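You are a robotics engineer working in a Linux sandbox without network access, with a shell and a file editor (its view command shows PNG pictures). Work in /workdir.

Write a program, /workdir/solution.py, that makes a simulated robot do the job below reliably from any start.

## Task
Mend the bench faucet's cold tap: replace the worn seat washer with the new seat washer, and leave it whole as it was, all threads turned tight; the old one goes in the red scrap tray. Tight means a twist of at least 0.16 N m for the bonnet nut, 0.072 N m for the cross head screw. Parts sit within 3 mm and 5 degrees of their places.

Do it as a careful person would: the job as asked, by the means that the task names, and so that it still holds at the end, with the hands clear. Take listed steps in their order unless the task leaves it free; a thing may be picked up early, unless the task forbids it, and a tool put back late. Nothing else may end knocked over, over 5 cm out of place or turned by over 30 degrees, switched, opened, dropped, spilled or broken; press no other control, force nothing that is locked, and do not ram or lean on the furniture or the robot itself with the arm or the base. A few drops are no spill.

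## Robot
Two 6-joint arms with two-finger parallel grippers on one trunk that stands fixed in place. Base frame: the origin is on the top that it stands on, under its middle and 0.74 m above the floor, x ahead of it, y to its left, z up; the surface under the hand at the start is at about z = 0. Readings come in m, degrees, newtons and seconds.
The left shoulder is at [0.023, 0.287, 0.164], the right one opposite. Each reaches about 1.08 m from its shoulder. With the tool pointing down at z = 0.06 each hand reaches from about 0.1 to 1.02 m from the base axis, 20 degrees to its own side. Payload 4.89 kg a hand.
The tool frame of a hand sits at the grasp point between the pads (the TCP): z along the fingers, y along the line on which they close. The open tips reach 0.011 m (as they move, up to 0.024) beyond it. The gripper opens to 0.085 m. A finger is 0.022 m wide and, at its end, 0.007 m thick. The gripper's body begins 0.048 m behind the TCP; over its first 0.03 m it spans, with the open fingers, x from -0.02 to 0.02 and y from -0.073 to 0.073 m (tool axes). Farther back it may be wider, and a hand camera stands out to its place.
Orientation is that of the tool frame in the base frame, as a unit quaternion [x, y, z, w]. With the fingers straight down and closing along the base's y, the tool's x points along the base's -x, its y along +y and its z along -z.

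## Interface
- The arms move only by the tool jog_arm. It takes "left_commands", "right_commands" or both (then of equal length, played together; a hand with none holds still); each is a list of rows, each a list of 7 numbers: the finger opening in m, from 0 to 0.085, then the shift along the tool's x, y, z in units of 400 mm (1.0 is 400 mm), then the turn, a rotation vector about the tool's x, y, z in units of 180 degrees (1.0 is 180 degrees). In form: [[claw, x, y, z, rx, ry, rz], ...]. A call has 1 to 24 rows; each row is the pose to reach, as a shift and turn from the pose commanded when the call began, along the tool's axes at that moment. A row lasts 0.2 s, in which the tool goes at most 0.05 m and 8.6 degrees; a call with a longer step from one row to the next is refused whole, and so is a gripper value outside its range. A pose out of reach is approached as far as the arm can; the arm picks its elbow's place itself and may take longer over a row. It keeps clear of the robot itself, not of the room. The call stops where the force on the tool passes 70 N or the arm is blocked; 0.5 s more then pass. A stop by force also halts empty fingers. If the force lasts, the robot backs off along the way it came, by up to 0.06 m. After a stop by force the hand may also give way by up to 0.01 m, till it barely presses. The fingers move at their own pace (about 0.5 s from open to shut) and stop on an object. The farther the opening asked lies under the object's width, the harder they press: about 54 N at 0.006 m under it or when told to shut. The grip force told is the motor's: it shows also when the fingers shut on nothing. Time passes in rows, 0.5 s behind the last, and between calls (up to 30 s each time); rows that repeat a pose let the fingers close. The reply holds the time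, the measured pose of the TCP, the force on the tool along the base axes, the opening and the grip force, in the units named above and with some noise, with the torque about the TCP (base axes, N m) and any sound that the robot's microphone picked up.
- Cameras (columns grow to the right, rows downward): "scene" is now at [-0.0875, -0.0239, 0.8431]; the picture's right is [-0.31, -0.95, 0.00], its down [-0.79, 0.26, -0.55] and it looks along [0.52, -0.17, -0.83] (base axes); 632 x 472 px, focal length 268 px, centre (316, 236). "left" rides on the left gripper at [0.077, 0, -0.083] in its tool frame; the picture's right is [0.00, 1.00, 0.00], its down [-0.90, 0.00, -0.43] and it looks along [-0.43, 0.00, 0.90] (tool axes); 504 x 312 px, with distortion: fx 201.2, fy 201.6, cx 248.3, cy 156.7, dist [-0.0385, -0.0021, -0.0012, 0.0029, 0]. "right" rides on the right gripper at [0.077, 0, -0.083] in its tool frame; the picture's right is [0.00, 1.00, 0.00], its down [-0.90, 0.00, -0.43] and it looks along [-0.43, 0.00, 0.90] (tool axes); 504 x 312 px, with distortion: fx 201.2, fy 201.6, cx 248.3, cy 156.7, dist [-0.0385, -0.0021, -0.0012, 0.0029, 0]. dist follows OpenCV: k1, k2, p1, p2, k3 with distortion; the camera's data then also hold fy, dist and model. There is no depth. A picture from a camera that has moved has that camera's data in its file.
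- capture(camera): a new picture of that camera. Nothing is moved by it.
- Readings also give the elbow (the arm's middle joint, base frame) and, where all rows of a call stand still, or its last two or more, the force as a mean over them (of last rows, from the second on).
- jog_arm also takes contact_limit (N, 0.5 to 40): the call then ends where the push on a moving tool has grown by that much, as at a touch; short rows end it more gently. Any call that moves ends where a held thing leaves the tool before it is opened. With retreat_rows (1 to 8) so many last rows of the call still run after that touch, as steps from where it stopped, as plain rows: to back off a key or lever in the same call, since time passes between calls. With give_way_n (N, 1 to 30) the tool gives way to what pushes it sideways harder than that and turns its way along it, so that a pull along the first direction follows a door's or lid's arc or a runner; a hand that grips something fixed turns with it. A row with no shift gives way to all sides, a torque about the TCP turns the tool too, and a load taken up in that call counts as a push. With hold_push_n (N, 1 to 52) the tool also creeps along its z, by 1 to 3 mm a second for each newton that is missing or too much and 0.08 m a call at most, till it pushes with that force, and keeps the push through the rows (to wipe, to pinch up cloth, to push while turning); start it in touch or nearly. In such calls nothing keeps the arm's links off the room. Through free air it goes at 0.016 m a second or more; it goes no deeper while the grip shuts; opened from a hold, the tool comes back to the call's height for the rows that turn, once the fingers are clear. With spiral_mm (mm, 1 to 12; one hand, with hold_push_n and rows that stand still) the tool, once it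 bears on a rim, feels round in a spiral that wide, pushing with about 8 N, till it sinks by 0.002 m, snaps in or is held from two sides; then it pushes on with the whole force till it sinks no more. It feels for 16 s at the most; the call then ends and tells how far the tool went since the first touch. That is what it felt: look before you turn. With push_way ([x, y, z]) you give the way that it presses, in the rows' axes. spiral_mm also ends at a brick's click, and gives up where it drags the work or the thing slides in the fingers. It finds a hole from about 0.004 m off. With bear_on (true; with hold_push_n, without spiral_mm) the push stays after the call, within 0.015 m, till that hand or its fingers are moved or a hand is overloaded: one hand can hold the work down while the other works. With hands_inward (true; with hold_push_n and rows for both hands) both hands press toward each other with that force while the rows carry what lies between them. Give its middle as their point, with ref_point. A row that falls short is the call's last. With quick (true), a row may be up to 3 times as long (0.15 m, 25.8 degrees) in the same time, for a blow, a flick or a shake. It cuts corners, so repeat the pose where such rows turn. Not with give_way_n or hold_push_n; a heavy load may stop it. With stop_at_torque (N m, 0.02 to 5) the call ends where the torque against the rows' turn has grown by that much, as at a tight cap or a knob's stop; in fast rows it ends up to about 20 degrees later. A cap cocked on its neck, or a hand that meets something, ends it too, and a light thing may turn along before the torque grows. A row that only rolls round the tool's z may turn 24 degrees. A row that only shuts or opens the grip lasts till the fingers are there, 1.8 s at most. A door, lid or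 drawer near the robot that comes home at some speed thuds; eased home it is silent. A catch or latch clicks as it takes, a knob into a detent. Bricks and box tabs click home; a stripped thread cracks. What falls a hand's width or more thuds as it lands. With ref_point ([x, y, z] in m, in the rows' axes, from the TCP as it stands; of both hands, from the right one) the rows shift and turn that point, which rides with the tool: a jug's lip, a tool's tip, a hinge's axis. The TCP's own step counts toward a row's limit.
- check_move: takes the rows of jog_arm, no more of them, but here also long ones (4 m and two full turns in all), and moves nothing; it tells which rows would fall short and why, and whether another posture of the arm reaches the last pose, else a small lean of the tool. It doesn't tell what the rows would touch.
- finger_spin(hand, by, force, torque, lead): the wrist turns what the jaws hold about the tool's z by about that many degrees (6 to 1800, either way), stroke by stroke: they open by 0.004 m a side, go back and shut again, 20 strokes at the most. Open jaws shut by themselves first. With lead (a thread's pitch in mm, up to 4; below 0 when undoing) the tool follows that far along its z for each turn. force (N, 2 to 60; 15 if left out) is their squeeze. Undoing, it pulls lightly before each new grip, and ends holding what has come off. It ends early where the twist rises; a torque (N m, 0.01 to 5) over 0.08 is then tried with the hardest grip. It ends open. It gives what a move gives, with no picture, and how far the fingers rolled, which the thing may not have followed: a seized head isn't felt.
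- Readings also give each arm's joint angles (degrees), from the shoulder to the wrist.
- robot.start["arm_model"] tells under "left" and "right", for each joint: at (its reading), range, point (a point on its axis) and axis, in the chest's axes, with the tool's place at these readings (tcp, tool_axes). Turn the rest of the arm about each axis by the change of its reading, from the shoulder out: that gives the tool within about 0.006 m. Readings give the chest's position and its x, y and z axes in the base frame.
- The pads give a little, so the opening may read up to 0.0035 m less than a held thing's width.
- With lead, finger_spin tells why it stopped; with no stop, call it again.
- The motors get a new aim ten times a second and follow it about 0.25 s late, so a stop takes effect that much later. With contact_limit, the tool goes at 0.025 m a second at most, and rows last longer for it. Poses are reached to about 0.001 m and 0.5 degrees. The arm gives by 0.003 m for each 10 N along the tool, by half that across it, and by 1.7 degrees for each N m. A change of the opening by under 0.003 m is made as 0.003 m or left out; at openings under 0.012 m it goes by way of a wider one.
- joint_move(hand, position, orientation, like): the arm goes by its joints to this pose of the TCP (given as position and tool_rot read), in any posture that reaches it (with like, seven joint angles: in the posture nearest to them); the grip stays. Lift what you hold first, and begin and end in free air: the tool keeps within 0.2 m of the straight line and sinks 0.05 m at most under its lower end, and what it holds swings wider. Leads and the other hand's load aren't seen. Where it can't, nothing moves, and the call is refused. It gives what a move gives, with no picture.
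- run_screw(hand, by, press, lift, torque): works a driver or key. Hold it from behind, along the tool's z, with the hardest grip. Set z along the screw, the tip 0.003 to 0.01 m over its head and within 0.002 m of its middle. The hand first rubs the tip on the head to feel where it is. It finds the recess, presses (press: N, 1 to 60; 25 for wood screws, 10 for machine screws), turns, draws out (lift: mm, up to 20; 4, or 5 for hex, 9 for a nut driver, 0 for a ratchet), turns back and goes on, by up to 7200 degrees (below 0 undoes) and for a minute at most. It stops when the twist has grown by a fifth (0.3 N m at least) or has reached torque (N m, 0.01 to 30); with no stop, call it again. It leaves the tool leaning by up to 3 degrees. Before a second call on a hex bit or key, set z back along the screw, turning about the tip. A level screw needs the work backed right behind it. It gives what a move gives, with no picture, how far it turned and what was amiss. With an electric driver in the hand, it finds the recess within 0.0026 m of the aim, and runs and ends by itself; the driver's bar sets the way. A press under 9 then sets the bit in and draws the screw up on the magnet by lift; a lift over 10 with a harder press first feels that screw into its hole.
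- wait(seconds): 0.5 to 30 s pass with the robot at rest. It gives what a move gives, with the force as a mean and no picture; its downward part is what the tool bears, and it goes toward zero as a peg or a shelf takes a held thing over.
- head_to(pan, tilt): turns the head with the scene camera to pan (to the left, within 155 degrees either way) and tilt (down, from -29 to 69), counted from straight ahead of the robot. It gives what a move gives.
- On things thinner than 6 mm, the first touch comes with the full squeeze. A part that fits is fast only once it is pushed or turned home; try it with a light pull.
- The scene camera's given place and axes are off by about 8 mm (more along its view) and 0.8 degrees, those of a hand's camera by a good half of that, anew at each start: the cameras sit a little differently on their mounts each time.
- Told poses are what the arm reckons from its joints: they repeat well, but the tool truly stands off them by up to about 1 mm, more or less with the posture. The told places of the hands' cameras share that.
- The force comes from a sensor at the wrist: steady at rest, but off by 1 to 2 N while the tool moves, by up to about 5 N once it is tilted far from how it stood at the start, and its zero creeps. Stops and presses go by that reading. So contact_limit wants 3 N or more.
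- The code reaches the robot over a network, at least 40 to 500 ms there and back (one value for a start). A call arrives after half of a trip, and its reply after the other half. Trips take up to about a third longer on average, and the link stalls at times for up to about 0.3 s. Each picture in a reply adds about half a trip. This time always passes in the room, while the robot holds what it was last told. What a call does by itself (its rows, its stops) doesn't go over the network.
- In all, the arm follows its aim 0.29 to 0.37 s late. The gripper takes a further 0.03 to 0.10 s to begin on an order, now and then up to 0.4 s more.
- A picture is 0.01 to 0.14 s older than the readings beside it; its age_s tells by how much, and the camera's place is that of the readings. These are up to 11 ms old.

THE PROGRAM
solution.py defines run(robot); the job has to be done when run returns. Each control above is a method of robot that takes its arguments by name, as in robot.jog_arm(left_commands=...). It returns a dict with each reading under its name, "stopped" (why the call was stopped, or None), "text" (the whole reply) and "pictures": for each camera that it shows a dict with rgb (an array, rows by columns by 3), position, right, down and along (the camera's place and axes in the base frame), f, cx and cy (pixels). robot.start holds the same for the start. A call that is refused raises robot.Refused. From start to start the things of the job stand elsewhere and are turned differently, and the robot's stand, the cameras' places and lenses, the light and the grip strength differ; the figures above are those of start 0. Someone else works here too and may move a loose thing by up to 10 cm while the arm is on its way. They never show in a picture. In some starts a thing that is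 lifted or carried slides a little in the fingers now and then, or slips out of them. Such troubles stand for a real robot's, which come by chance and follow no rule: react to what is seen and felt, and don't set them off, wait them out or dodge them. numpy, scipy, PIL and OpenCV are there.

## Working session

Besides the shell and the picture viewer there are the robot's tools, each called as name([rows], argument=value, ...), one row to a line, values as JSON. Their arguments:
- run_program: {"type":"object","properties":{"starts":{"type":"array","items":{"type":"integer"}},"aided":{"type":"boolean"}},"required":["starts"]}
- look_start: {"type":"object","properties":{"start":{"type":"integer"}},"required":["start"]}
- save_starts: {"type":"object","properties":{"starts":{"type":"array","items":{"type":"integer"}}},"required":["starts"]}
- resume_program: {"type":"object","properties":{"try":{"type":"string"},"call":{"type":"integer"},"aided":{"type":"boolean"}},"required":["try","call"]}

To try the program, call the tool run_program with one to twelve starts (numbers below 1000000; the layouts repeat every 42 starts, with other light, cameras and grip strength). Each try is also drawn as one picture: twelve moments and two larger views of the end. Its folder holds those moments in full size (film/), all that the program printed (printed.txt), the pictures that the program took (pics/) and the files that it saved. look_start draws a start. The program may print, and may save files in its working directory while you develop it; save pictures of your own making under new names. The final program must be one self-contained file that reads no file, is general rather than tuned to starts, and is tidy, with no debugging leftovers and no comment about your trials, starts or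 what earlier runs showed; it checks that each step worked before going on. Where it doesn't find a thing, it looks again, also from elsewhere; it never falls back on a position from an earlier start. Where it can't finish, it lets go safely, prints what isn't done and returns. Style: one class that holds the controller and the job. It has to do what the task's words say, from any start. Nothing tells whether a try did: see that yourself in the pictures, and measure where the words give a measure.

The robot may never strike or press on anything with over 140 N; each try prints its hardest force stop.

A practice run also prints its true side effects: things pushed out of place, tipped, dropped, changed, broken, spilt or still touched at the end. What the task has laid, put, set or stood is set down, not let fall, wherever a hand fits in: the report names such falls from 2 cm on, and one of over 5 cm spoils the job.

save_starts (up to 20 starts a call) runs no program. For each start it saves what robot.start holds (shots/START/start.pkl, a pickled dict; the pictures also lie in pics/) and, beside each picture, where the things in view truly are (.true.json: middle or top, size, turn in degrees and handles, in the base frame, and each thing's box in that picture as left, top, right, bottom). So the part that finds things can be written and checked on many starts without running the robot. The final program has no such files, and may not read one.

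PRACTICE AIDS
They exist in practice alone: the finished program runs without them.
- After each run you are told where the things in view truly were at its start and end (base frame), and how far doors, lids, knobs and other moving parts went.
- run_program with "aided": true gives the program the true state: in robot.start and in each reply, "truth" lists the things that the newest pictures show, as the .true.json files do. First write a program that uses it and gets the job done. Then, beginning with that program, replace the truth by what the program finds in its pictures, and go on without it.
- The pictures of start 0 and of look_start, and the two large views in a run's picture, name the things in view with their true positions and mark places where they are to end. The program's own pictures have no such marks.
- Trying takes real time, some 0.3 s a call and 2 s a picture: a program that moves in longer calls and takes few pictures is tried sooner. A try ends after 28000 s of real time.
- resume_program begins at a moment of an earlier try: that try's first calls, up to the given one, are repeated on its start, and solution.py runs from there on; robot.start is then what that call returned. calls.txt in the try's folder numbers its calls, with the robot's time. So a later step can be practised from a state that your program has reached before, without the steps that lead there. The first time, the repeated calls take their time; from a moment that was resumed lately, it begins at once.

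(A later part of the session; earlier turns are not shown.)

```bash
cd /workdir && sed -n 830,1200p core.py
```

```text
        self.settle(pose_at(self.tap, FAUCET_TOP + 0.003 + FINGER_REACH, yaw))
        if not self.feel(self.over_tap(part, yaw), force=6):
            raise Missed(f"something is in the way of the fingers at the {part.name}")
        self.settle(self.over_tap(part, yaw))
        if not self.close_on(part) or self.reading("finger_gap") < min(part.width, part.length) - 0.0035:
            self.open_for(part)
            raise Missed(f"the {part.name} is not on the tap")

    def pull_free(self):
        """Draws the held part up off the tap, with no more force than it may take. False if it stays."""
        start, force = self.height(), self.held.pull
        for pull in np.r_[np.arange(28, force, 9), force]:
            self.follow(np.r_[self.pose[:2], start + pull * GIVE, self.pose[3:]], step=0.001)
            if self.height() > start + 0.6 * pull * GIVE and self.reading("force")[2] > -min(12, 0.6 * pull):
                return self.feel(np.r_[self.pose[:2], FAUCET_TOP + self.held.hang, self.pose[3:]], 12)
        self.relax()
        return False

    def set_down(self, pose):
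        """Lowers the held part until the bench takes it, and lets go. Gives the pose where it did."""
        part = self.held
        self.travel(shifted(pose, up=0.025))
        if self.feel(shifted(pose, up=-0.006), step=0.002):
            raise RuntimeError(f"the {part.name} met nothing to stand on")
        pose = self.measured_pose()
        self.open_for(part)
        self.move(shifted(pose, up=0.05), step=0.015)
        return pose

    def note_parked(self, part, pose):
        self.parked[part] = pose_at(pose, part.hang, pose[3])
        self.loose[part] = Place(pose[:3] * [1, 1, 0])

    def park(self):
        """Stands the held part on a free spot of the mat."""
        part = self.held
        self.fitted_yaw.setdefault(part, self.pose[3])
        for spot in self.free_spots():
            pose = pose_at(spot, part.hang, self.yaws_at(spot, self.pose[3], 15, near=self.pose[3])[0])
            if self.route(pose):
                return self.note_parked(part, self.set_down(pose))
        raise RuntimeError(f"there is no room for the {part.name}")

    def pick_up(self, part):
        """Takes a part in the way that it was held before if it still stands where it was put, else afresh."""
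        pose = self.parked.pop(part, None)
        if pose is not None:
            self.open_wide()
            self.travel(shifted(pose, up=0.06))
            seen = self.find_part(part, self.snap(), pose[:2])
            self.loose[part] = seen or self.loose[part]
            if seen and distance(seen.foot, pose) < 0.009:
                self.open_for(part)
                self.settle(shifted(pose, up=0.05))
                if self.feel(pose, force=5):
                    self.settle(pose)
                    self.close_on(part)
                if not self.holds_round_sides(part):
                    self.let_be(part)
        if not self.held:
            self.take_loose(part)
        del self.loose[part]
        self.rise(0.03)

    def lower_onto_tap(self, part, seat):
        """Lowers the held part to its seat, feeling round the axis for the way in. False if there is none.

        A part that stops too high may only have slid in the fingers; setting it on its rim tells which it is.
        """
        fit, yaw = FITS[part], seat[3]
        self.travel(pose_at(seat, self.carry_height(), *seat[3:]))
        rings = [radius * unit(yaw + turn) for radius in (0.001, 0.002) for turn in np.arange(0, 360, 0.06 / radius)]
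        slack = fit.slack
        for trial, shift in enumerate([np.zeros(3)] * 2 + rings):
            if trial % 6 == 1 and fit.sink:
                slack = self.touch_down(seat + [*(0.005 * unit(yaw + 90)), 0, 0], fit.clear) - fit.sink
                self.move(shifted(self.pose, up=0.006))
            self.touch_down(seat + [*shift, 0, 0], fit.clear)
            if fit.shove:
                self.bear(fit.shove)
                self.bear(2)
            if self.height() - seat[2] < slack:
                return True
            self.move(shifted(self.pose, up=0.006))
        return False

    def put_on_tap(self, part, yaw):
        for _ in range(3):
            if self.lower_onto_tap(part, self.over_tap(part, yaw)):
                return
            self.take_afresh(part)
        raise RuntimeError(f"the {part.name} doesn't go into its place")

    def press_home(self, part):
        """Lets go and presses on the part's top with the fingertips. True if it is down as far as it belongs."""
        fit = FITS[part]
        top = pose_at(self.tap, fit.top + FINGER_REACH, self.pose[3])
        self.open_for(part)
        self.move(shifted(top, up=0.014), step=0.015)
        self.set_fingers(fit.spread)
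        standing = self.touch_down(top, 0.014)
        for push in (fit.push, 1.25 * fit.push) if fit.push and standing < 0.006 else ():
            self.follow(shifted(self.pose, up=-push * GIVE - max(0, standing)), step=0.002)
            self.bear(3)
            standing = self.height() - top[2]
            if standing < 0.001:
                break
        self.rise(0.012)
        return -0.0028 < standing < 0.0016

    # ------------------------------------------------------------- loose parts

    @staticmethod
    def pinch(foot, yaws, lean, pad):
        """Poses with the fingertips just over the ground, and a part at this offset along the pads' width."""
        sine, axes = np.sin(np.radians(lean)), frame([(0, 0, 0, yaw, lean) for yaw in yaws])
        tips = foot + (0.0015 + FINGER_HALF_WIDTH * abs(sine) + pad * sine) * UP - pad * axes[..., 0]
        return np.column_stack([tips - FINGER_REACH * axes[..., 2], yaws, np.full(len(yaws), lean)])

    def loose_grips(self, part, failed):
        """Poses that hold a loose part, and their costs: dear are leaning, neighbours and yaws that have failed."""
        foot, angle, edge, _ = self.loose[part]
        room = self.room.data[self.room.query_ball_point(foot, 0.06)]
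        around = [edge, room[room[:, 2] > foot[2]]]
        around += [place.foot + other.width / 2 * unit(np.arange(0, 360, 30))
                   for other, place in self.loose.items() if other is not part]
        around = np.concatenate(around) - foot
        yaws = np.arange(-240.0, 241, 10)
        ahead = around @ unit(yaws).T
        across = abs(around @ unit(yaws + 90).T) - max(part.width, part.length) / 2 - 0.016
        askew = 0 if angle is None else 4 * np.sin(np.radians((1 if part is CARTRIDGE else 2) * (yaws - angle))) ** 2
        askew += sum(30 * np.cos(np.radians(yaws - yaw)) ** 4 for yaw in failed)
        poses, costs = [], []
        for lean in (0, 15, -15, 25, -25, 35, 45, 55):
            sine, cosine = np.sin(np.radians(lean)), np.cos(np.radians(lean))
            middle = -np.sign(lean) * min(FINGER_HALF_WIDTH, 0.005 + 0.00012 * abs(lean))
            pads = np.clip(middle + np.array([0, 0.004, -0.004, 0.007, -0.007]), -FINGER_HALF_WIDTH, FINGER_HALF_WIDTH)
            beside = abs(ahead - pads[:, None, None] * cosine) - FINGER_HALF_WIDTH * cosine - 0.008 * abs(sine)
            spare = np.maximum(beside, across).min(1, initial=0.006)
            cost = 100 * abs(pads - middle)[:, None] - 250 * spare + 5 * (spare < 0.0015) + 10 * (spare < -0.002)
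            poses.append(self.pinch(foot, yaws, lean, pads[cost.argmin(0), None]))
            costs.append(cost.min(0) + askew + 1.5 * (lean != 0) + abs(lean) / 25)
        return np.concatenate(poses), np.concatenate(costs)

    def grip_choices(self, part, failed=()):
        """For each hand the grips that its arm has room for, best first; the better hand comes first."""
        poses, costs = self.loose_grips(part, failed)
        change, choices = abs(poses[:, 3:] - self.pose[3:]), []
        helping = 50 if self.is_free(self.loose[part].foot, part) else 4
        for hand in SIDE:
            clearance = self.clearance_above(hand, poses)
            cost = costs + helping * (hand != self.worker) + 2 * (hand != self.hand) - 30 * np.minimum(clearance, 0.07)
            cost += 500 * np.maximum(0, MARGIN - clearance) + change.sum(1) / 300 + (change.max(1) > 3)
            order = [k for k in np.argsort(cost) if clearance[k] > LEAST_MARGIN]
            if order:
                choices.append((cost[order[0]], hand, poses[order]))
        return [choice[1:] for choice in sorted(choices, key=lambda choice: choice[0])]

    def plan_grip(self, part, failed):
        """Changes to the hand that takes a loose part best, and gives the pose."""
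        for hand, poses in self.grip_choices(part, failed):
            self.use(hand)
            for pose in poses[:40]:
                if self.route(shifted(pose, back=0.06), pose):
                    return pose
        raise RuntimeError(f"no hand can reach the {part.name}")

    def look_closely(self, part, bias):
        """The place of the part under the hand. A rough place stands unless the picture betters it."""
        place = self.loose[part]
        seen = self.find_part(part, self.snap(), place.foot, bias=bias)
        if not place.rough:
            return seen
        agrees = seen and seen.foot[2] == place.foot[2] and distance(seen.foot, place.foot) < 0.025
        return place._replace(foot=seen.foot, angle=seen.angle) if agrees else place

    def shut_at(self, part, pose, back):
        """Feels in along the fingers to the pose and shuts. If that gives no grip, draws back again."""
        spare = max(0, part.length - part.width) + 0.015
        self.open_for(part, spare)
        self.settle(shifted(pose, back=back))
        with suppress(OutOfReach):
            self.feel(pose)
        if np.linalg.norm(self.reading("position") - pose[:3]) > 0.004 or not self.close_on(part):
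            self.open_for(part, spare)
            self.move(shifted(self.measured_pose(), back=back), step=0.015)

    def grip_loose(self, part):
        """Shuts a hand on a loose part, wherever and however it lies."""
        failed, looks = [], 0
        for _ in range(18):
            pose, before = self.plan_grip(part, failed), self.loose[part]
            back = 0.06 + max(0, before.foot[2] - BOARD_TOP)
            self.open_wide()
            self.travel(shifted(pose, back=back))
            seen = self.look_closely(part, (0.0, 0.008, -0.008)[len(failed) % 3])
            if seen:
                if distance(seen.foot, before.foot) > 0.02:
                    failed, looks = [], 0
                self.loose[part], hand, looks = seen, self.hand, looks + 1
                looked_from, pose = pose, self.plan_grip(part, failed)
                changed = distance(pose, looked_from) > 0.012 or any(abs(pose - looked_from)[3:] > 10)
                if hand != self.hand or changed and looks < 3:
                    continue
                if changed:
                    self.travel(shifted(pose, back=back))
                self.shut_at(part, pose, back - 0.005)
                if self.held:
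                    return
                looks = 0
            failed.append(pose[3])
            if not seen or seen.rough:
                self.search_part(part)
        raise RuntimeError(f"the {part.name} can't be gripped")

    def shift_loose(self, lean, turn=0):
        """Carries the part just gripped to a free spot and sets it down at this lean. Gives the hand's yaw there."""
        part, held = self.held, self.measured_pose()
        middle = min(part.width, part.length) / 2 * UP
        offset = (self.loose[part].foot + middle - held[:3]) @ frame(held)
        self.move(shifted(held, up=0.008, back=0.01), step=0.005)
        for spot in self.free_spots():
            for yaw in self.yaws_at(spot, held[3], 30, near=held[3] + turn):
                pose = np.r_[spot + middle + 0.001 * UP - frame((0, 0, 0, yaw, lean)) @ offset, yaw, lean]
                if self.clearance_above(self.hand, pose)[0] > (MARGIN if lean < 60 else LEAST_MARGIN) and self.route(pose):
                    self.set_down(pose)
                    self.loose[part] = Place(spot)
                    return yaw
        raise RuntimeError(f"there is no room for the {part.name}")

    def round_at(self, part, pose):
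        """Shuts again at this pose, which centres the part along the closing line. True if on its round sides."""
        self.open_for(part, np.hypot(part.width, part.length) - part.width + 0.022)
        self.turn_to(pose[3])
        self.settle(pose)
        self.close_on(part)
        return self.holds_round_sides(part)

    def take_loose(self, part):
        """Ends with the worker holding the part upright and centred between its fingers."""
        for _ in range(8):
            self.grip_loose(part)
            pose, foot = self.measured_pose(), self.loose[part].foot
            if self.hand != self.worker or abs(pose[4]) > 2 or not self.is_free(foot, part):
                self.shift_loose(pose[4])
                continue
            self.loose[part] = Place(pose[:3] * [1, 1, 0])
            yaws = [self.yaws_at(pose, pose[3] + turn, 180, near=pose[3])[0] for turn in (90, 0, 135, 45)]
            if part is CARTRIDGE and self.upend_cartridge(*yaws[:2]):
                continue
            round_at = lambda yaws: [yaw for yaw in yaws if self.round_at(part, pose_at(pose, part.hang, yaw))]
            sides = round_at(yaws[:2]) or round_at(yaws[2:])
            if len(sides) == 2 and (part is not NUT or self.find_flats(NUT)):
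                return
            self.let_be(part)
            if len(sides) == 1:
                self.upend(part, sides[0])
        raise RuntimeError(f"the {part.name} can't be stood upright")

    def find_flats(self, part):
        """Shuts on a six-sided part, at other yaws if need be, until the pads lie on two flats."""
        pose = self.pose
        for turn in (0, 20, -20, 40):
            self.open_for(part)
            self.turn_to(pose[3] + turn)
            if not self.close_on(part) or self.reading("finger_gap") < part.width + 0.0005:
                return self.held is not None
        return True

    def let_be(self, part):
        self.open_for(part, 0.04)
        self.rise(0.06)

    def upend_cartridge(self, aside, across):
        """Looks along the last grip's closing line to see which way the brass stem points. False if that is up."""
        foot = self.loose[CARTRIDGE].foot
        self.let_be(CARTRIDGE)
        self.turn_to(aside)
        view = self.plan_view(self.snap(), foot, 0.005, 0.025, 0.0005)
        stem = np.median(view["places"][view["brown"] > np.percentile(view["brown"], 97)], 0) - foot
        if abs(stem @ unit(aside)) > 0.008:
            self.feel(pose_at(foot, CARTRIDGE.hang, aside))
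            return False
        yaw = across + 180 * (stem @ unit(across) > 0)
        self.loose[CARTRIDGE] = Place(foot + (stem @ unit(yaw) + 0.014) * unit(yaw))
        self.upend(CARTRIDGE, yaw)
        return True

    def upend(self, part, yaw):
        """Takes a part by its round sides and tips it by a quarter turn, the end on the camera's side going up."""
        foot, pad = self.loose[part].foot, min(0, part.length / 2 - 0.0115)
        for lean in (-15, 0) if part.width > 0.02 else (0,):
            pose = self.pinch(foot, [self.nearest_yaw(foot, yaw)], lean, pad)[0]
            if self.route(shifted(pose, up=0.05), pose):
                self.travel(shifted(pose, up=0.05))
                self.open_for(part, 0.03)
                if self.feel(pose) and self.close_on(part):
                    return self.shift_loose(66)
                self.let_be(part)
        return yaw

    def take_afresh(self, part):
        """Puts the held part down and takes it again; a cap, nut or handle that has tumbled is turned over."""
        self.park()
        yaw = self.parked.pop(part)[3]
        if part in self.dropped and part in (CAP, NUT, HANDLE):
            self.upend(part, self.upend(part, yaw))
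        self.pick_up(part)

    def retrieve(self, part):
        """Finds a part that has slipped out, back on the tap or on the bench, and stands it on the mat."""
        self.loose.pop(part, None)
        self.open_for(part)
        self.rise(0.04)
        with suppress(Missed):
            if distance(self.pose, self.tap) < 0.1 and part is NUT:
                self.take_off_nut()
            elif distance(self.pose, self.tap) < 0.1:
                self.take_off(part)
        if part not in self.loose:
            self.search_part(part)
        self.lay_ready(part)

    def take_screw(self):
        """Moves the lying screw onto the open mat and takes it by its head, its tip away from the camera."""
        for _ in range(6):
            self.grip_loose(SCREW)
            yaw = self.shift_loose(self.pose[4], turn=60)
            self.use(self.worker)
            self.open_wide()
            seen = self.loose[SCREW]._replace(angle=yaw)
            for _ in range(3):
                yaw = self.nearest_yaw(seen.foot, seen.angle)
                self.travel(pose_at(seen.foot + 0.02 * unit(yaw), 0.06, yaw))
                seen = self.find_screw(seen.foot) or seen
            if abs((seen.angle - yaw + 180) % 360 - 180) < 6:
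                self.shut_at(SCREW, self.pinch(seen.foot, [yaw], 0, SCREW_HEAD[0])[0], 0.03)
                if self.held:
                    del self.loose[SCREW]
                    return self.rise(0.03)
        raise RuntimeError("the screw can't be taken by its head")

    def screw_seat(self):
        """The roomiest pose that has the held screw upright in the handle, the fingers' edge on the handle's top."""
        poses = np.array([(0, 0, 0, yaw, SCREW_LEAN) for yaw in self.yaws_at(self.tap, 0, 10)])
        poses[:, :3] = self.tap + (HANDLE_TOP + 0.0045) * UP - frame(poses) @ SCREW_HEAD
        for pose in poses[np.argsort(-self.clearance_above(self.hand, poses))]:
            if self.route(pose):
                return pose
        raise RuntimeError("the hand has no room to set the screw in")

    # -------------------------------------------------------------- the driver

    def locate_driver(self, yaw):
        """Two sightings a quarter turn apart: the driver stands where their upright planes cross."""
        self.open_wide()
        for _ in range(4):
            yaws = self.yaws_at(self.driver, yaw + 90, 180, near=yaw)[:1] + [yaw]
            planes = []
            for look in yaws:
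                self.travel(pose_at(self.driver, 0.22, look))
                picture = self.snap()
                middle = self.find_driver(picture, self.driver, 0.15, 0.0005)
                if middle is not None:
                    normal = np.cross(middle - self.camera(picture)[0], UP)[:2]
                    planes.append((normal, normal @ middle[:2], middle))
            if len(planes) < 2:
                self.driver = self.search(self.find_driver, "screwdriver")
            elif max(distance(plane[2], self.driver) for plane in planes) > 0.025:
                self.driver = planes[1][2]
            else:
```

```bash
cd /workdir && sed -n 1200,1560p core.py; cat build.py; cat dev.py
```

```text
            else:
                self.driver = np.r_[np.linalg.solve([p[0] for p in planes], [p[1] for p in planes]), 0]
                return
        raise RuntimeError("the screwdriver can't be located")

    def take_driver(self):
        """Draws the driver from its stand by two flats of its handle, and notes where its tip is."""
        for _ in range(4):
            yaw = self.yaws_at(self.driver, self.driver_yaw, 60)[0]
            self.locate_driver(yaw)
            self.open_for(DRIVER)
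            self.settle(pose_at(self.driver, 0.19, yaw))
            if self.feel(pose_at(self.driver, DRIVER.foot + DRIVER.hang, yaw), force=5) and self.find_flats(DRIVER):
                break
            self.open_for(DRIVER)
            self.rise(0.08)
        else:
            raise RuntimeError("the screwdriver can't be gripped")
        gripped = self.measured_pose()
        self.driver_yaw = gripped[3]
        self.feel(shifted(gripped, up=0.05), force=10)
        self.move(shifted(gripped, up=0.11))
        hole = self.find_stand_hole(gripped)
        if hole is not None:
            self.driver = hole
        self.tip = np.array([(self.driver - gripped[:3]) @ frame(gripped)[:, 0], 0, DRIVER.hang])

    def tip_over(self, place, height, yaw):
        """The upright pose that has the driver's tip at this place and height."""
        return np.r_[np.r_[place[:2], height] - frame((0, 0, 0, yaw, 0)) @ self.tip, yaw, 0]

    def return_driver(self):
        """Slides the driver back into its stand, turned as it was."""
        for radius in (0.0025, 0.005):
            self.travel(self.tip_over(self.driver, STAND_TOP + 0.07, self.driver_yaw))
            hole = self.find_stand_hole(self.driver)
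            if hole is not None:
                self.driver = hole
            for shift in [np.zeros(3), *(radius * unit(self.driver_yaw + np.array([0, 180, 60, 240, 120, 300])))]:
                pose = self.tip_over(self.driver + shift, DRIVER.foot, self.driver_yaw)
                if self.touch_down(pose, STAND_TOP + 0.014 - DRIVER.foot) < 0.02:
                    self.open_for(DRIVER)
                    self.rise(0.07)
                    return
                self.rise(0.008)
        raise RuntimeError("the screwdriver doesn't go into its stand")

    def gauge_tip(self, yaw):
        """Touches the handle's top with the tip, which tells how far the driver has slid in the fingers."""
        slid = self.touch_down(self.tip_over(self.tap + 0.0135 * unit(yaw + 90), HANDLE_TOP, yaw), 0.02, 0.008)
        if slid < -0.007:
            raise RuntimeError("the driver's tip doesn't meet the handle")
        self.tip[2] += slid
        self.rise(0.018)
        return slid

    def screw_stroke(self, start, turn, twist):
        """Sets the tip on the screw at a yaw and turns it, up to this twist. True if the tip has ended in the recess."""
        self.settle(self.tip_over(self.tap, self.screw_level + 0.012, start))
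        self.follow(shifted(self.pose, up=-0.0145), step=0.004)
        if self.height() - self.tip[2] > self.screw_level + 0.004:
            return False
        rise = SCREW_PITCH * turn / 360
        whole = self.roll(turn, up=rise, pivot=self.tip, stop_at_torque=twist)
        tip = self.reading("position") + self.measured_axes() @ self.tip
        if not -0.002 < tip[2] - self.screw_level - rise < 0.0015 or (turn > 0 and not whole):
            return False
        self.tip[:2] += 0.7 * ((self.tap - tip) * [1, 1, 0] @ self.measured_axes())[:2]
        self.screw_level = min(tip[2], self.screw_level + max(0, rise) + 0.0004, SCREW_LOOSE)
        return True

    def lift_tip(self):
        self.follow(shifted(self.pose, up=self.height() + 0.012 - self.pose[2]), step=0.005)

    def screw_strokes(self, sense, twist):
        """Turns the screw stroke after stroke, feeling round for the recess. Tells of each whether it was in."""
        start = self.heading(self.hand, self.tap) - sense * (WRIST_RANGE - 10)
        self.travel(self.tip_over(self.tap, FAUCET_TOP + 0.03, start))
        self.gauge_tip(start)
        hits, misses, guess = 0, 0, self.tip[:2].copy()
        for _ in range(40):
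            engaged = self.screw_stroke(start, 270 * sense, twist)
            yield engaged
            self.lift_tip()
            self.roll(start - self.pose[3], pivot=self.tip)
            slid = self.gauge_tip(start)
            if engaged:
                hits, misses, guess = hits + 1, 0, self.tip[:2].copy()
            elif abs(slid) < 0.001:
                misses += 1
                self.tip[:2] = guess + 0.0015 * np.array(TIP_TRIALS[misses % len(TIP_TRIALS)])
            if hits == 16 or misses == len(TIP_TRIALS):
                return

    def twist(self):
        """Torque about the vertical; positive where the hand turns clockwise against something."""
        return self.reading("torque")[2]

    def wring(self, target, zero, step, pivot=(0, 0, 0)):
        """Turns on clockwise in small steps. True once the twist is reached, False at the wrist's end."""
        while self.twist() - zero < target:
            if self.pose[3] - step < self.heading(self.hand, self.tap) - WRIST_RANGE:
                return False
            self.roll(-step, pivot=pivot)
        return True

    # ----------------------------------------------------------------- the job

    def survey(self):
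        """Looks the bench over with both hands and chooses the arm that has most room for the work."""
        for hand in sorted(SIDE, key=lambda hand: SIDE[hand] * self.reading("position", hand)[1]):
            self.control(hand)
            self.move(np.array(LOOKOUT[hand], float))
        self.control("right")
        pictures = [self.snap()]
        self.hand_over()
        pictures.append(self.snap())
        self.note_taps(*self.search(self.find_caps, "faucet", pictures))
        self.tray = self.search(self.find_tray, "scrap tray", pictures)
        self.driver = self.search(self.find_driver, "screwdriver", pictures)
        self.map_room(pictures)
        self.search_part(NEW_WASHER, pictures[::-1])
        view = self.plan_view(pictures[1], self.driver, BOARD_TOP, 0.3, 0.003)
        boards = [blob for blob in self.blobs(view, view["wood"], 0.15) if distance(blob.centre, self.driver) < 0.12]
        self.driver_yaw = boards[0].angle + 90 if boards else 0.0
        self.worker = max(SIDE, key=self.merit)
        self.free = [spot for spot in self.free if distance(spot, self.tap) < 0.55 and self.room_at(spot) > MARGIN]

    def merit(self, hand):
        """How much room this arm has between the tap and the driver, and at the tray."""
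        places = np.linspace(self.tap[:2], self.driver[:2], 6)
        poses = [pose_at(place, z, self.heading(hand, place)) for place in places for z in (0.2, 0.29)]
        at_tray = self.tray_pose(hand)
        return min(0.07, self.clearance(hand, poses).min()) - (0.035 if at_tray is None else at_tray[4] / 1500)

    def lay_ready(self, part):
        self.take_loose(part)
        self.note_parked(part, self.measured_pose())
        self.open_for(part)
        self.rise(0.05)

    def find_axis(self):
        """Grips the handle from two sides, which centres the hand on it."""
        self.use(self.worker)
        square = self.yaws_at(self.tap, self.tap_yaw, 180)[0]
        for turn in (30, -30):
            self.grip_at_tap(HANDLE, square + turn)
            self.note_axis()
            self.open_for(HANDLE)
            self.rise(0.06)

    def take_off(self, part):
        self.grip_at_tap(part, self.yaws_at(self.tap, self.tap_yaw, 180)[0])
        if not self.pull_free():
            raise RuntimeError(f"the {part.name} doesn't come off")
        self.park()

    def undo_screw(self):
        """Turns the screw out until it is off its thread."""
        self.take_driver()
        levels, hits = [], 0
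        for engaged in self.screw_strokes(1, 0.35):
            levels, hits = levels + [self.screw_level], hits + engaged
            steady = len(levels) > 2 and levels[-1] < levels[-3] + 0.0006
            if levels[-1] > SCREW_LOOSE - 0.0017 and (steady or hits >= SCREW_STROKES):
                break
        self.lift_tip()
        self.return_driver()

    def take_off_handle(self):
        """Undoes the screw, which stays in the handle, and lifts both off."""
        for _ in range(4):
            self.undo_screw()
            self.grip_at_tap(HANDLE, self.yaws_at(self.tap, self.tap_yaw, 180)[0])
            if self.pull_free():
                self.screw_level = SCREW_LOOSE
                return self.park()
            self.open_for(HANDLE)
        raise RuntimeError("the handle doesn't come off")

    def regrip_nut(self, yaw):
        height = self.height()
        self.open_for(NUT)
        self.turn_to(yaw)
        self.settle(pose_at(self.tap, height, yaw))
        if not self.close_on(NUT):
            raise RuntimeError("the bonnet nut is not on the tap")
        self.note_axis()

    def take_off_nut(self):
        start = min(self.yaws_at(self.tap, self.tap_yaw + 90, 60))
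        self.grip_at_tap(NUT, start)
        for _ in range(10):
            self.roll(240, up=NUT_PITCH * 240 / 360 + 0.0005)
            self.note_axis()
            if self.height() > NUT.foot + NUT.hang + 0.003 and self.pull_free():
                return self.park()
            self.regrip_nut(start)
        raise RuntimeError("the bonnet nut doesn't come off")

    def take_off_worn_washer(self):
        if self.tray_pose(self.worker) is None:
            self.use(OTHER[self.worker])
        self.grip_at_tap(WORN_WASHER, self.yaws_at(self.tap, self.tap_yaw, 180)[0])
        if not self.pull_free():
            raise RuntimeError("the worn washer doesn't come out")

    def scrap_worn_washer(self):
        """Sets the worn washer down in the tray, once a close look has shown that this still stands there."""
        if not self.held:
            self.pick_up(WORN_WASHER)
        steady = False
        for _ in range(5):
            pose = self.tray_pose(self.hand)
            if pose is None:
                break
            if steady:
                self.loose[WORN_WASHER] = Place(self.set_down(pose)[:3] * [1, 1, 0])
                return
            self.travel(shifted(pose, up=0.18))
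            before = self.tray.centre
            self.tray = self.find_tray(self.snap()) or self.search(self.find_tray, "scrap tray")
            steady = distance(before, self.tray.centre) < 0.02
        raise RuntimeError("the scrap tray is out of reach")

    def tray_pose(self, hand):
        """The most upright pose that has a held washer on the tray's floor, well inside its rim."""
        inside = [self.tray.centre + along * unit(self.tray.angle) + across * unit(self.tray.angle + 90)
                  for along in (0, 0.02, -0.02, 0.035, -0.035) for across in (0, 0.018, -0.018)]
        for lean in (0, 12, 24):
            for place in inside:
                height = 0.008 + FINGER_HALF_WIDTH * np.sin(np.radians(lean))
                poses = np.array([shifted(pose_at(place, height, yaw, lean), back=FINGER_REACH)
                                  for yaw in self.heading(hand, place) + np.arange(-140, 141, 20)])
                clearance = self.clearance_above(hand, poses)
                if clearance.max() > MARGIN:
                    return poses[np.argmax(np.minimum(clearance, 0.05) - abs(np.arange(15) - 7) * 1e-4)]
        return None

    def refit(self, part):
        self.use(self.worker)
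        self.pick_up(part)
        yaw = self.fitted_yaw.get(part, self.yaws_at(self.tap, self.tap_yaw, 180)[0])
        for _ in range(3):
            self.put_on_tap(part, yaw)
            if self.press_home(part):
                return
            self.grip_at_tap(part, yaw)
            if not self.pull_free():
                break
            self.take_afresh(part)
        raise RuntimeError(f"the {part.name} doesn't go home")

    def refit_nut(self):
        self.pick_up(NUT)
        start = self.heading(self.hand, self.tap) + WRIST_RANGE - 10
        self.put_on_tap(NUT, start)
        for _ in range(12):
            zero = self.twist()
            self.follow(shifted(self.pose, up=-0.0012), step=0.002)
            if not self.roll(-240, up=-NUT_PITCH * 240 / 360, stop_at_torque=0.2) or self.twist() - zero > 0.12:
                if self.wring(NUT_TWIST, zero, 1):
                    break
            self.note_axis()
            self.relax()
            self.regrip_nut(self.yaws_at(self.tap, self.pose[3], 60, near=start)[0])
        else:
            raise RuntimeError("the bonnet nut doesn't get tight")
        self.relax()
        if not self.press_home(NUT):
            raise RuntimeError("the bonnet nut has jammed before it was down")

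    def replace_screw(self):
        """Feels whether the screw is still in the handle, and puts it back if it has fallen out."""
        for _ in range(5):
            self.hover_over_tap(self.yaws_at(self.tap, self.tap_yaw, 180)[0])
            if self.press_home(SCREW):
                return
            self.search_part(SCREW)
            self.take_screw()
            if self.lower_onto_tap(SCREW, self.screw_seat()):
                self.open_for(SCREW)
                self.rise(0.03)
            else:
                self.park()
        raise RuntimeError("the screw doesn't go into the handle")

    def drive_screw(self):
        """Turns the screw in. True once it is down and tight."""
        zero = self.twist()
        for engaged in self.screw_strokes(-1, 0.1):
            stiff = self.readings["stopped"] or self.twist() - zero > 0.06
            if engaged and stiff and self.screw_level < SCREW_TIGHT + 0.0015:
                self.bear(9)
                if self.wring(SCREW_TWIST, zero, 12, pivot=self.tip):
                    self.relax()
                    return True
        return False

    def tighten_screw(self):
        for _ in range(3):
            self.take_driver()
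            tight = self.drive_screw()
            self.lift_tip()
            self.return_driver()
            if tight:
                return
        raise RuntimeError("the screw doesn't get tight")

    def clear_hand(self):
        self.open_wide()
        self.travel(np.array(LOOKOUT[self.hand], float))

    def let_go_safely(self):
        """Puts whatever is still held away, or else straight down, and lifts the hand clear."""
        with suppress(RuntimeError, self.robot.Refused):
            if self.held is DRIVER:
                self.return_driver()
            elif self.held and self.pull_free():
                self.park()
        with suppress(RuntimeError, self.robot.Refused):
            if self.held:
                self.feel(shifted(self.pose, up=-self.pose[2]))
        with suppress(RuntimeError, self.robot.Refused):
            self.held = None
            self.set_fingers(min(OPEN, self.reading("finger_gap") + 0.012))
            self.feel(shifted(self.pose, back=max(0.0, 0.21 - self.pose[2])), force=10)

    def do_step(self):
        """Does the next step. If a part slips out on the way, getting it back becomes the next one."""
        _, step, arguments = self.todo[0]
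        try:
            getattr(self, step)(*arguments)
            self.todo.pop(0)
        except Dropped as drop:
            if drop.part is DRIVER or len(self.dropped) > 5:
                raise
            self.dropped.append(drop.part)
            if step.startswith(("take_off", "lay_ready", "retrieve")):
                self.todo.pop(0)
            if drop.part is not SCREW:
                self.todo.insert(0, (f"pick up the {drop.part.name}, which has slipped out", "retrieve", (drop.part,)))

    def work(self):
        try:
            while self.todo:
                self.do_step()
            print("The cold tap has its new washer and is whole again.")
        except (RuntimeError, self.robot.Refused) as trouble:
            print(f"Stopped: {trouble}. Not done: {'; '.join(step[0] for step in self.todo)}.")
            self.let_go_safely()


def run(robot):
    FaucetMender(robot).work()
import sys
core=open('core.py').read()
if len(sys.argv)>1 and sys.argv[1]=='final': open('solution.py','w').write(core)
else:
    res=repr('/workdir/'+sys.argv[1]) if len(sys.argv)>1 and sys.argv[1]!='-' else 'None'
    hook=open(sys.argv[2]).read().strip().replace('\n','\n    ') if len(sys.argv)>2 else 'pass'
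    open('solution.py','w').write(core+open('dev.py').read().replace('@RESUME@',res).replace('@HOOK@',hook))


# ======================================================================= dev harness
import pickle, os, traceback, time as _time
RESUME = @RESUME@


class Spy:
    """Logs every call and what the truth shows."""
    def __init__(s, robot):
        s.robot, s.start, s.Refused = robot, robot.start, robot.Refused
        s.n, s.job, s.true, s.inhand = 0, None, {}, None
        s.log = open("x_log.txt", "w")
        s.watch(robot.start)
    def say(s, *a):
        print(*a); print(*a, file=s.log, flush=True)
    def watch(s, reply):
        j = s.job
        for o in reply.get("truth") or []:
            if "centre" not in o: continue
            c = np.array(o["centre"]); old = s.true.get(o["name"]); s.true[o["name"]] = o
            if j is None or f"{j.hand}_position" not in reply and old is None: continue
            r = reply if f"{j.hand}_position" in reply else j.readings
            R = Rotation.from_quat(r[f"{j.hand}_tool_rot"]).as_matrix()
            rel = R.T @ (c - r[f"{j.hand}_position"])
            near = np.hypot(*rel[:2]) < 0.016 and 0 < rel[2] < 0.115
            if old is not None and not near and (np.linalg.norm(c - old["centre"]) > (0.0015 if o["name"] == "bench faucet" else 0.0035) or abs(o.get("tilt", 0) - old.get("tilt", 0)) > 10):
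                if o["name"] in ("bench faucet", "faucet parts board", "red scrap tray", "red shop towel", "faucet leaflet") or np.linalg.norm(c - old["centre"]) > 0.008:
                    print("   ~moved", s.n, o["name"], old["centre"], "->", o["centre"], "yaw", old.get("yaw"), o.get("yaw"), "tilt", o.get("tilt"), file=s.log, flush=True)
            if near and j.held and j.held.name.split()[-1] in o["name"].split() and (j.held.name[:3] in o["name"] or "washer" not in o["name"]):
                now = (o["name"], rel, o.get("tilt"))
                if s.inhand is None or s.inhand[0] != now[0] or np.linalg.norm(s.inhand[1] - rel) > 0.0019 or abs(s.inhand[2] - now[2]) > 2:
                    print("   ~held", s.n, o["name"], (rel * 1000).round(1), "tilt", o.get("tilt"), "(SLID)" if s.inhand and s.inhand[0] == now[0] else "", file=s.log, flush=True)
                    s.inhand = now
        if j is not None and not j.held: s.inhand = None
    def __getattr__(s, name):
        f = getattr(s.robot, name)
        def call(**k):
            reply = f(**k); s.n += 1
            j = s.job; h = j.hand
            who = "<".join(x.name for x in traceback.extract_stack()[:-1][::-1] if x.name not in ("jog", "follow", "work", "do_step", "g", "pull", "slip_jog", "run", "<module>") and not x.name.startswith(("_run", "run_", "<")))
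            if name == "check_move":
                if "short" in reply["text"]: print("%3d check: short %s | %s" % (s.n, who[:60], " ".join(l for l in reply["text"].split("\n") if "short" in l)[:260]), file=s.log, flush=True)
                return reply
            if f"{h}_position" in reply:
                old = j.readings; j.readings = reply; p = j.measured_pose(); j.readings = old
                print("%3d %6.1f %s %7.1f %7.1f %6.1f %6.1f %5.1f F %5.1f %5.1f %5.1f Tz %5.2f g %4.1f %2.0fN %s %s %s" % (s.n, reply["time_s"], h[0], *(p[:3] * 1000), *p[3:], *reply[h + "_force"], reply[h + "_torque"][2], reply[h + "_finger_gap"] * 1000, reply[h + "_gripper_force"], who[:60], reply.get("heard") or "", "STOP" if reply["stopped"] else ""), file=s.log, flush=True)
                st = reply["stopped"] or ""
                if st and "changed by as much" not in st and "torque" not in st: s.say("   !!", s.n, st[:200])
                if "out of reach" in reply["text"]: s.say("   !!", s.n, [l for l in reply["text"].split("\n") if "out of reach" in l][0][:200])
            else:
                print("%3d %s %s" % (s.n, name, who[:60]), file=s.log, flush=True)
            s.watch(reply)
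            return reply
        return call


def run(robot):
    np.set_printoptions(suppress=True, precision=4, linewidth=150)
    spy = Spy(robot)
    job = FaucetMender(spy)
    if RESUME:
        saved = pickle.load(open(RESUME, "rb")); spy.n = saved.pop("n"); spy.true = saved.pop("true")
        parts = {p.name: p for p in globals().values() if isinstance(p, Part)}
        saved["loose"] = {n: Place(v[0]) for n, v in saved["loose"].items()}
        saved["dropped"] = [parts[n] for n in saved.get("dropped", [])]
        for k in ("parked", "fitted_yaw", "loose"): saved[k] = {parts[n]: v for n, v in saved[k].items()}
        for k in ("tray",): saved[k] = saved[k] and Blob(*saved[k])
        saved["held"] = parts.get(saved["held"]); saved["todo"] = job.todo[-saved["todo"]:]
        for ps in saved.get("first_pictures", {}).values():
            for p in ps: p["layers"] = p["layers"].astype(np.float32); p["loose"] = {parts[n]: Place(v) for n, v in p["loose"].items()}
        job.__dict__.update(saved); job.resync()
    spy.job = job

    class Todo(list):
        def pop(t, i):
            done = list.pop(t, i)
            T = lambda n: np.array(spy.true[n]["centre"]) if n in spy.true else np.full(3, np.nan)
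            note = ""
            if done[1] in ("survey", "find_axis", "take_off_nut", "refit_nut"):
                note = "worker %s tap-true %s" % (job.worker, ((job.tap - T("fluted cold handle" if done[1] in ("survey", "find_axis") else "cold stem cartridge"))[:2] * 1000).round(1))
            if done[1] in ("take_off_handle", "tighten_screw"): note = "tip %s" % (job.tip * 1000).round(1)
            print("== call %d t %.0f done: %s %s" % (spy.n, job.readings["time_s"], done[0], note), file=spy.log, flush=True)
            d = {k: v for k, v in job.__dict__.items() if k not in ("robot", "readings", "lookout_shifts") and not callable(v)}
            for k in ("parked", "fitted_yaw"): d[k] = {p.name: v for p, v in d[k].items()}
            d["tray"] = tuple(d["tray"]); d["loose"] = {p.name: tuple(v) for p, v in d["loose"].items()}
            d["dropped"] = [p.name for p in d["dropped"]]
            d["first_pictures"] = d["first_pictures"] and {h: [{k: v.astype(np.float16) if k == "layers" else {a.name: b.foot for a, b in v.items()} if k == "loose" else v for k, v in p.items() if k != "rgb"} for p in ps] for h, ps in d["first_pictures"].items()}
            d.update(held=job.held and job.held.name, todo=len(t), n=spy.n, true=spy.true)
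            pickle.dump(d, open("x_ck%d.pkl" % spy.n, "wb"))
    job.todo = Todo(job.todo)
    def note(name, show):
        f = getattr(job, name)
        def g(*a, **k):
            r = f(*a, **k); print("   ~" + name, show(r, *a), file=spy.log, flush=True); return r
        setattr(job, name, g)
    def seen(r, part, *a):
        t = [o for n, o in spy.true.items() if part.name.split()[-1] in n.split() and (part.name[:3] in n or "washer" not in n)]
        return "%s %s true %s tilt %s yaw %s" % (part.name, r and "%s angle %.0f n=%d err %.1f" % (r.foot, r.angle or 0, len(r.edge), 1000 * distance(r.foot, t[0]["centre"]) if t else -1), t and t[0]["centre"], t and t[0].get("tilt"), t and t[0].get("yaw"))
    note("find_part", seen); note("find_change", seen); note("find_screw", lambda r, near: seen(r, SCREW))
    note("press_home", lambda r, part: "%s %s %.1f" % (part.name, r, 1000 * (job.height() - 0.012 - FITS[part].top - FINGER_REACH)))
    plain_pull = job.pull_free
    def pull():
        if job.held in (CAP, CARTRIDGE, WORN_WASHER):
            z0, pose, last = job.height(), job.pose.copy(), 0
            for f in range(6, 28, 3):
                job.follow(np.r_[pose[:2], z0 + f * GIVE, pose[3:]], step=0.001)
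                now = -job.reading("force")[2]
                if now < 0.4 * f: break
                last = now
            print("   ~pull", job.held.name, "held at %.0f" % last, file=spy.log, flush=True)
        return plain_pull()
    job.pull_free = pull
    @HOOK@
    job.work()
```

```bash
cd /workdir && ls runs/059_start6 && tail -n 75 runs/059_start6/x_log.txt | cut -c1-190; nproc
```

```text
calls.txt
film
film.png
pics
printed.txt
solution.py
x_ck7.pkl
x_log.txt
   ~find_part new washer [ 0.2201 -0.0095  0.    ] angle 0 n=0 err 1.5 true [0.22, -0.011, 0.006] tilt 0 yaw 5.0
 59   94.5 l   220.1    -9.6   85.8   20.0  -0.0 F   0.0  -0.1   1.5 Tz  0.00 g 28.8  0N set_fingers<open_for<shut_at<grip_loose<take_loose<lay_ready  
 60   95.8 l   220.1    -9.7   80.5   20.0  -0.0 F  -0.3  -0.1   0.4 Tz  0.00 g 28.8  0N move<settle<shut_at<grip_loose<take_loose<lay_ready  
 61   99.8 l   220.0    -9.5   26.3   20.0  -0.0 F  -0.3   0.6   0.5 Tz  0.01 g 28.8  0N feel<shut_at<grip_loose<take_loose<lay_ready  
   ~moved 61 new seat washer [0.22, -0.011, 0.006] -> [0.234, 0.066, 0.008] yaw 5.0 -34.0 tilt 58
 62  101.7 l   220.0    -9.5   26.3   20.0  -0.0 F  -0.4   0.4   0.5 Tz  0.01 g  8.0  0N set_fingers<close_on<shut_at<grip_loose<take_loose<lay_ready  
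 63  103.7 l   220.0    -9.5   26.3   20.0  -0.0 F  -0.5   0.5   0.7 Tz  0.01 g 28.8  0N set_fingers<open_for<shut_at<grip_loose<take_loose<lay_ready  
 64  105.6 l   220.1    -9.6   81.6   20.0  -0.0 F  -0.2   0.2  -0.5 Tz  0.00 g 28.8  0N move<shut_at<grip_loose<take_loose<lay_ready  
 66  108.1 l   220.1    -9.5   81.2  100.0  -0.1 F   0.5   0.3   0.0 Tz -0.01 g 85.3  0N roll<turn_to<travel<grip_loose<take_loose<lay_ready  
 67  109.4 l   220.0    -9.4   85.8  100.0  -0.1 F  -0.5   0.4   0.3 Tz -0.02 g 85.3  0N move<travel<grip_loose<take_loose<lay_ready  
 68 capture snap<look_closely<grip_loose<take_loose<lay_ready
   ~find_part new washer [0.2355 0.0682 0.    ] angle 0 n=0 err 2.7 true [0.234, 0.066, 0.008] tilt 58 yaw -34.0
 72  112.8 l   219.9    -9.4  209.8  100.0  -0.1 F  -0.2   0.8  -0.1 Tz -0.02 g 85.3  0N move<travel<grip_loose<take_loose<lay_ready  
 73  115.5 l   218.6    54.5  209.2   40.0 -14.9 F  -0.4  -1.3  -0.5 Tz  0.04 g 85.3  0N move<travel<grip_loose<take_loose<lay_ready  
 74  117.4 l   219.0    54.2   85.9   40.1 -14.9 F  -0.5  -0.9  -0.1 Tz  0.03 g 85.3  0N move<travel<grip_loose<take_loose<lay_ready  
 75 capture snap<look_closely<grip_loose<take_loose<lay_ready
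   ~find_part new washer None true [0.234, 0.066, 0.008] tilt 58 yaw -34.0
 78  119.8 l   208.5    45.3  134.5   40.0 -15.0 F   0.0  -0.5  -0.3 Tz  0.00 g 85.3  0N move<travel<look_out<search<search_part<grip_loose<take_loos  
 79  121.4 l   208.4    46.0  209.3   40.0 -15.0 F  -0.7  -0.8  -0.5 Tz  0.00 g 85.3  0N move<travel<look_out<search<search_part<grip_loose<take_loos  
 80  123.9 l   300.2    50.3  400.6   -0.1  11.8 F  -0.4   0.6  -0.4 Tz  0.01 g 85.3  0N move<travel<look_out<search<search_part<grip_loose<take_loos  
 81 capture snap<look_out<search<search_part<grip_loose<take_loose<lay_r
   ~find_part new washer [0.2359 0.0693 0.    ] angle 0 n=0 err 3.8 true [0.234, 0.066, 0.008] tilt 58 yaw -34.0
 84  128.6 l   235.8    47.0  209.6   89.8 -15.0 F  -0.1  -0.2   0.6 Tz -0.01 g 85.3  0N move<travel<grip_loose<take_loose<lay_ready  
 85  130.5 l   235.5    47.2   85.4   89.8 -15.0 F  -0.1   0.4   0.6 Tz -0.01 g 85.3  0N move<travel<grip_loose<take_loose<lay_ready  
 86 capture snap<look_closely<grip_loose<take_loose<lay_ready
   ~find_part new washer [0.2374 0.0684 0.    ] angle 0 n=0 err 4.1 true [0.234, 0.066, 0.008] tilt 58 yaw -34.0
 90  133.4 l   235.2    34.6  134.1   89.7 -15.0 F  -0.3   0.0  -0.5 Tz -0.03 g 85.3  0N move<travel<grip_loose<take_loose<lay_ready  
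 91  134.9 l   236.5    33.9  210.1   90.2 -15.1 F  -0.5  -0.4  -0.2 Tz -0.02 g 85.3  0N move<travel<grip_loose<take_loose<lay_ready  
 92  136.6 l   236.2    62.0  209.5   80.0   0.1 F  -0.3  -0.2   0.8 Tz -0.01 g 85.3  0N move<travel<grip_loose<take_loose<lay_ready  
 93  138.6 l   236.1    61.9   86.2   80.2   0.1 F  -0.2   0.2   0.4 Tz  0.01 g 85.3  0N move<travel<grip_loose<take_loose<lay_ready  
 94 capture snap<look_closely<grip_loose<take_loose<lay_ready
   ~find_part new washer [0.2367 0.0684 0.    ] angle 0 n=0 err 3.5 true [0.234, 0.066, 0.008] tilt 58 yaw -34.0
 96  141.5 l   236.1    61.9   86.4   80.2   0.1 F  -0.1   0.2   0.8 Tz  0.01 g 29.6  0N set_fingers<open_for<shut_at<grip_loose<take_loose<lay_ready  
 97  142.8 l   235.4    61.1   80.7   80.2   0.1 F  -0.5   0.1   1.0 Tz  0.01 g 29.6  0N move<settle<shut_at<grip_loose<take_loose<lay_ready  
 98  146.1 l   235.9    61.3   40.1   80.1   0.0 F  -0.9   0.4   1.3 Tz  0.01 g 29.2  0N feel<shut_at<grip_loose<take_loose<lay_ready  STOP
 99  147.8 l   235.9    61.3   40.3   80.0  -0.0 F  -0.5  -0.1   1.0 Tz -0.01 g 29.6  0N set_fingers<open_for<shut_at<grip_loose<take_loose<lay_ready  
100  149.8 l   235.6    61.5   95.4   80.0  -0.2 F   0.3   0.1  -0.4 Tz -0.01 g 29.6  0N move<shut_at<grip_loose<take_loose<lay_ready  
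102  152.1 l   232.7    57.8   95.5   21.2  -0.5 F -11.0 -15.3  -0.2 Tz  1.04 g 84.0  0N roll<turn_to<travel<grip_loose<take_loose<lay_ready  
   ~moved 102 bench faucet [0.266, 0.115, 0.077] -> [0.267, 0.117, 0.077] yaw -56.0 -57.0 tilt 0
103  153.5 l   230.9    59.1   91.8   20.2  -0.7 F  -1.0 -28.2  11.2 Tz  0.44 g 84.0  0N move<travel<grip_loose<take_loose<lay_ready  
104 capture snap<look_closely<grip_loose<take_loose<lay_ready
   ~find_part new washer None true [0.234, 0.066, 0.008] tilt 58 yaw -34.0
107  156.3 l   230.4    67.4  208.3   20.0   0.3 F   0.1  -0.1  -0.1 Tz -0.01 g 85.3  0N move<travel<look_out<search<search_part<grip_loose<take_loos  
   ~moved 107 bench faucet [0.267, 0.117, 0.077] -> [0.266, 0.12, 0.077] yaw -57.0 -58.0 tilt 0
108  159.0 l   341.3   253.7  396.8   -0.2  12.2 F   0.3   0.6   0.5 Tz  0.00 g 85.3  0N move<travel<look_out<search<search_part<grip_loose<take_loos  
109 capture snap<look_out<search<search_part<grip_loose<take_loose<lay_r
   ~find_part new washer None true [0.234, 0.066, 0.008] tilt 58 yaw -34.0
112  161.6 l   401.2   202.6  397.4   -0.2  12.2 F  -0.3   0.8   0.0 Tz  0.01 g 85.3  0N move<travel<look_out<search<search_part<grip_loose<take_loos  
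113 capture snap<look_out<search<search_part<grip_loose<take_loose<lay_r
   ~find_part new washer None true [0.234, 0.066, 0.008] tilt 58 yaw -34.0
116  165.5 l   359.6  -148.4  399.8   -0.2  12.1 F   1.1   0.4   0.5 Tz  0.00 g 85.3  0N move<travel<look_out<search<search_part<grip_loose<take_loos  
117 capture snap<look_out<search<search_part<grip_loose<take_loose<lay_r
   ~find_part new washer [0.2355 0.0694 0.    ] angle 0 n=0 err 3.8 true [0.234, 0.066, 0.008] tilt 58 yaw -34.0
120  170.2 l   235.4    66.2  209.1   90.0   0.1 F   0.3  -0.4   0.3 Tz  0.00 g 85.3  0N move<travel<grip_loose<take_loose<lay_ready  
121  172.2 l   234.8    64.2   86.8   89.2  -0.4 F  -5.2  -6.3   5.9 Tz -0.43 g 85.3  0N move<travel<grip_loose<take_loose<lay_ready  
122 capture snap<look_closely<grip_loose<take_loose<lay_ready
   ~find_part new washer [0.2364 0.0681 0.    ] angle 0 n=0 err 3.2 true [0.234, 0.066, 0.008] tilt 58 yaw -34.0
126  175.4 l   236.3    66.1  208.8   90.0   0.2 F   0.4  -0.1  -0.6 Tz -0.02 g 85.3  0N move<travel<grip_loose<take_loose<lay_ready  
127  177.0 l   237.7    46.6  209.3   90.0 -14.9 F  -0.1   0.6   0.1 Tz -0.01 g 85.3  0N move<travel<grip_loose<take_loose<lay_ready  
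128  178.9 l   236.5    46.7   85.2   90.1 -14.9 F  -0.4  -0.2   0.6 Tz -0.02 g 85.3  0N move<travel<grip_loose<take_loose<lay_ready  
129 capture snap<look_closely<grip_loose<take_loose<lay_ready
   ~find_part new washer [0.2367 0.0682 0.    ] angle 0 n=0 err 3.5 true [0.234, 0.066, 0.008] tilt 58 yaw -34.0
131  181.8 l   236.5    46.8   85.3   90.0 -14.9 F  -0.2  -0.2   0.9 Tz -0.01 g 29.2  0N set_fingers<open_for<shut_at<grip_loose<take_loose<lay_ready  
132  183.1 l   237.3    47.7   81.3   90.0 -14.9 F  -0.4   0.0   0.5 Tz -0.01 g 29.2  0N move<settle<shut_at<grip_loose<take_loose<lay_ready  
133  186.7 l   235.9    59.9   36.4   90.0 -15.0 F  -0.7  -0.8   0.2 Tz -0.03 g 29.2  0N feel<shut_at<grip_loose<take_loose<lay_ready  STOP
134  188.4 l   236.0    59.8   36.7   90.0 -14.9 F  -0.3  -0.5   0.6 Tz -0.01 g 29.2  0N set_fingers<open_for<shut_at<grip_loose<take_loose<lay_ready  
135  190.3 l   236.6    45.8   90.1   90.1 -15.0 F  -0.1  -0.2  -0.2 Tz -0.02 g 29.2  0N move<shut_at<grip_loose<take_loose<lay_ready  
138  192.5 l   236.3    33.2  138.7   90.1 -15.0 F   0.1  -0.2  -0.5 Tz -0.02 g 85.3  0N move<travel<grip_loose<take_loose<lay_ready  
139  194.0 l   236.8    32.8  209.4   90.1 -15.0 F  -0.1  -0.2  -0.6 Tz -0.02 g 85.3  0N move<travel<grip_loose<take_loose<lay_ready  
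140  196.9 l   230.6    65.7  209.7   20.1   0.2 F  -0.1  -0.3   0.1 Tz -0.02 g 85.3  0N move<travel<grip_loose<take_loose<lay_ready  
141  198.7 l   232.0    63.6  106.9   20.3   0.1 F  -0.9  -1.3   1.8 Tz  0.07 g 85.3  0N move<travel<grip_loose<take_loose<lay_ready  STOP
   !! 141 stopped in row 5 (left hand): the force on the tool passed its limit at 98 N (the readings are from after the stop); the commanded pose is now the measured one
142  200.4 l   232.1    63.5  107.2   20.3   0.1 F  -0.5  -0.7   0.9 Tz  0.03 g 85.3  0N set_fingers<let_go_safely  
143  204.2 l   231.9    63.7  162.7   20.1   0.1 F   0.2   0.6  -0.3 Tz -0.01 g 85.3  0N feel<let_go_safely  
144  207.7 l   231.8    63.9  209.7   20.1   0.1 F   0.3   0.3  -0.2 Tz -0.02 g 85.3  0N feel<let_go_safely  
2
```

```bash
cd /workdir && ls runs/059_start6/pics | tail -n 12; ls runs/059_start6/film; cat shots/6/pics/*scene*.true.json 2>/dev/null | head -c 3500; ls shots | head -50 | tr '\n' ' '
```

```text
126_left.json
126_left.png
132_left.json
132_left.png
136_left.json
136_left.png
141_left.json
141_left.png
147_left.json
147_left.png
154_left.json
154_left.png
00_0s.png
01_18s.png
02_29s.png
03_47s.png
04_65s.png
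05_79s.png
06_100s.png
07_113s.png
08_137s.png
09_162s.png
10_182s.png
11_208s.png
{"time_s": 0.0, "things": [{"name": "bench faucet", "centre": [0.266, 0.115, 0.077], "size": [0.25, 0.188, 0.155], "yaw": -56.0, "tilt": 0, "foot_top_z": [0.0, 0.155], "box": [242, 192, 345, 270]}, {"name": "fluted cold handle", "centre": [0.319, 0.089, 0.116], "size": [0.04, 0.04, 0.048], "yaw": -56.0, "tilt": 0, "foot_top_z": [0.092, 0.14], "box": [301, 194, 317, 214]}, {"name": "blue button cap", "centre": [0.319, 0.089, 0.144], "size": [0.022, 0.022, 0.014], "yaw": -56.0, "tilt": 0, "foot_top_z": [0.137, 0.15], "box": [304, 192, 313, 202]}, {"name": "scrap", "top": [0.318, -0.134, 0.004], "size": [0.134, 0.094], "yaw": -96.0}, {"name": "short cross screwdriver", "centre": [0.423, 0.468, 0.086], "size": [0.03, 0.027, 0.137], "yaw": -90.0, "tilt": 1, "foot_top_z": [0.017, 0.154], "box": [164, 141, 183, 168]}, {"name": "faucet leaflet", "centre": [0.624, 0.096, 0.133], "size": [0.42, 0.193, 0.265], "yaw": -90.0, "tilt": 0, "foot_top_z": [0.0, 0.265], "box": [243, 42, 410, 170]}, {"name": "red scrap tray", "centre": [0.318, -0.134, 0.011], "size": [0.14, 0.1, 0.022], "yaw": -96.0, "tilt": 0, "foot_top_z": [0.0, 0.022], "box": [362, 210, 420, 255]}, {"name": "faucet parts board", "centre": [0.362, 0.487, 0.03], "size": [0.24, 0.3, 0.059], "yaw": -90.0, "tilt": 0, "foot_top_z": [0.0, 0.059], "box": [116, 148, 229, 236]}]}0 1 10 11 12 13 14 15 16 17 18 19 2 20 21 22 23 24 25 26 27 28 29 3 30 31 32 33 34 35 36 37 38 39 4 40 41 5 6 7 8 9 
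```

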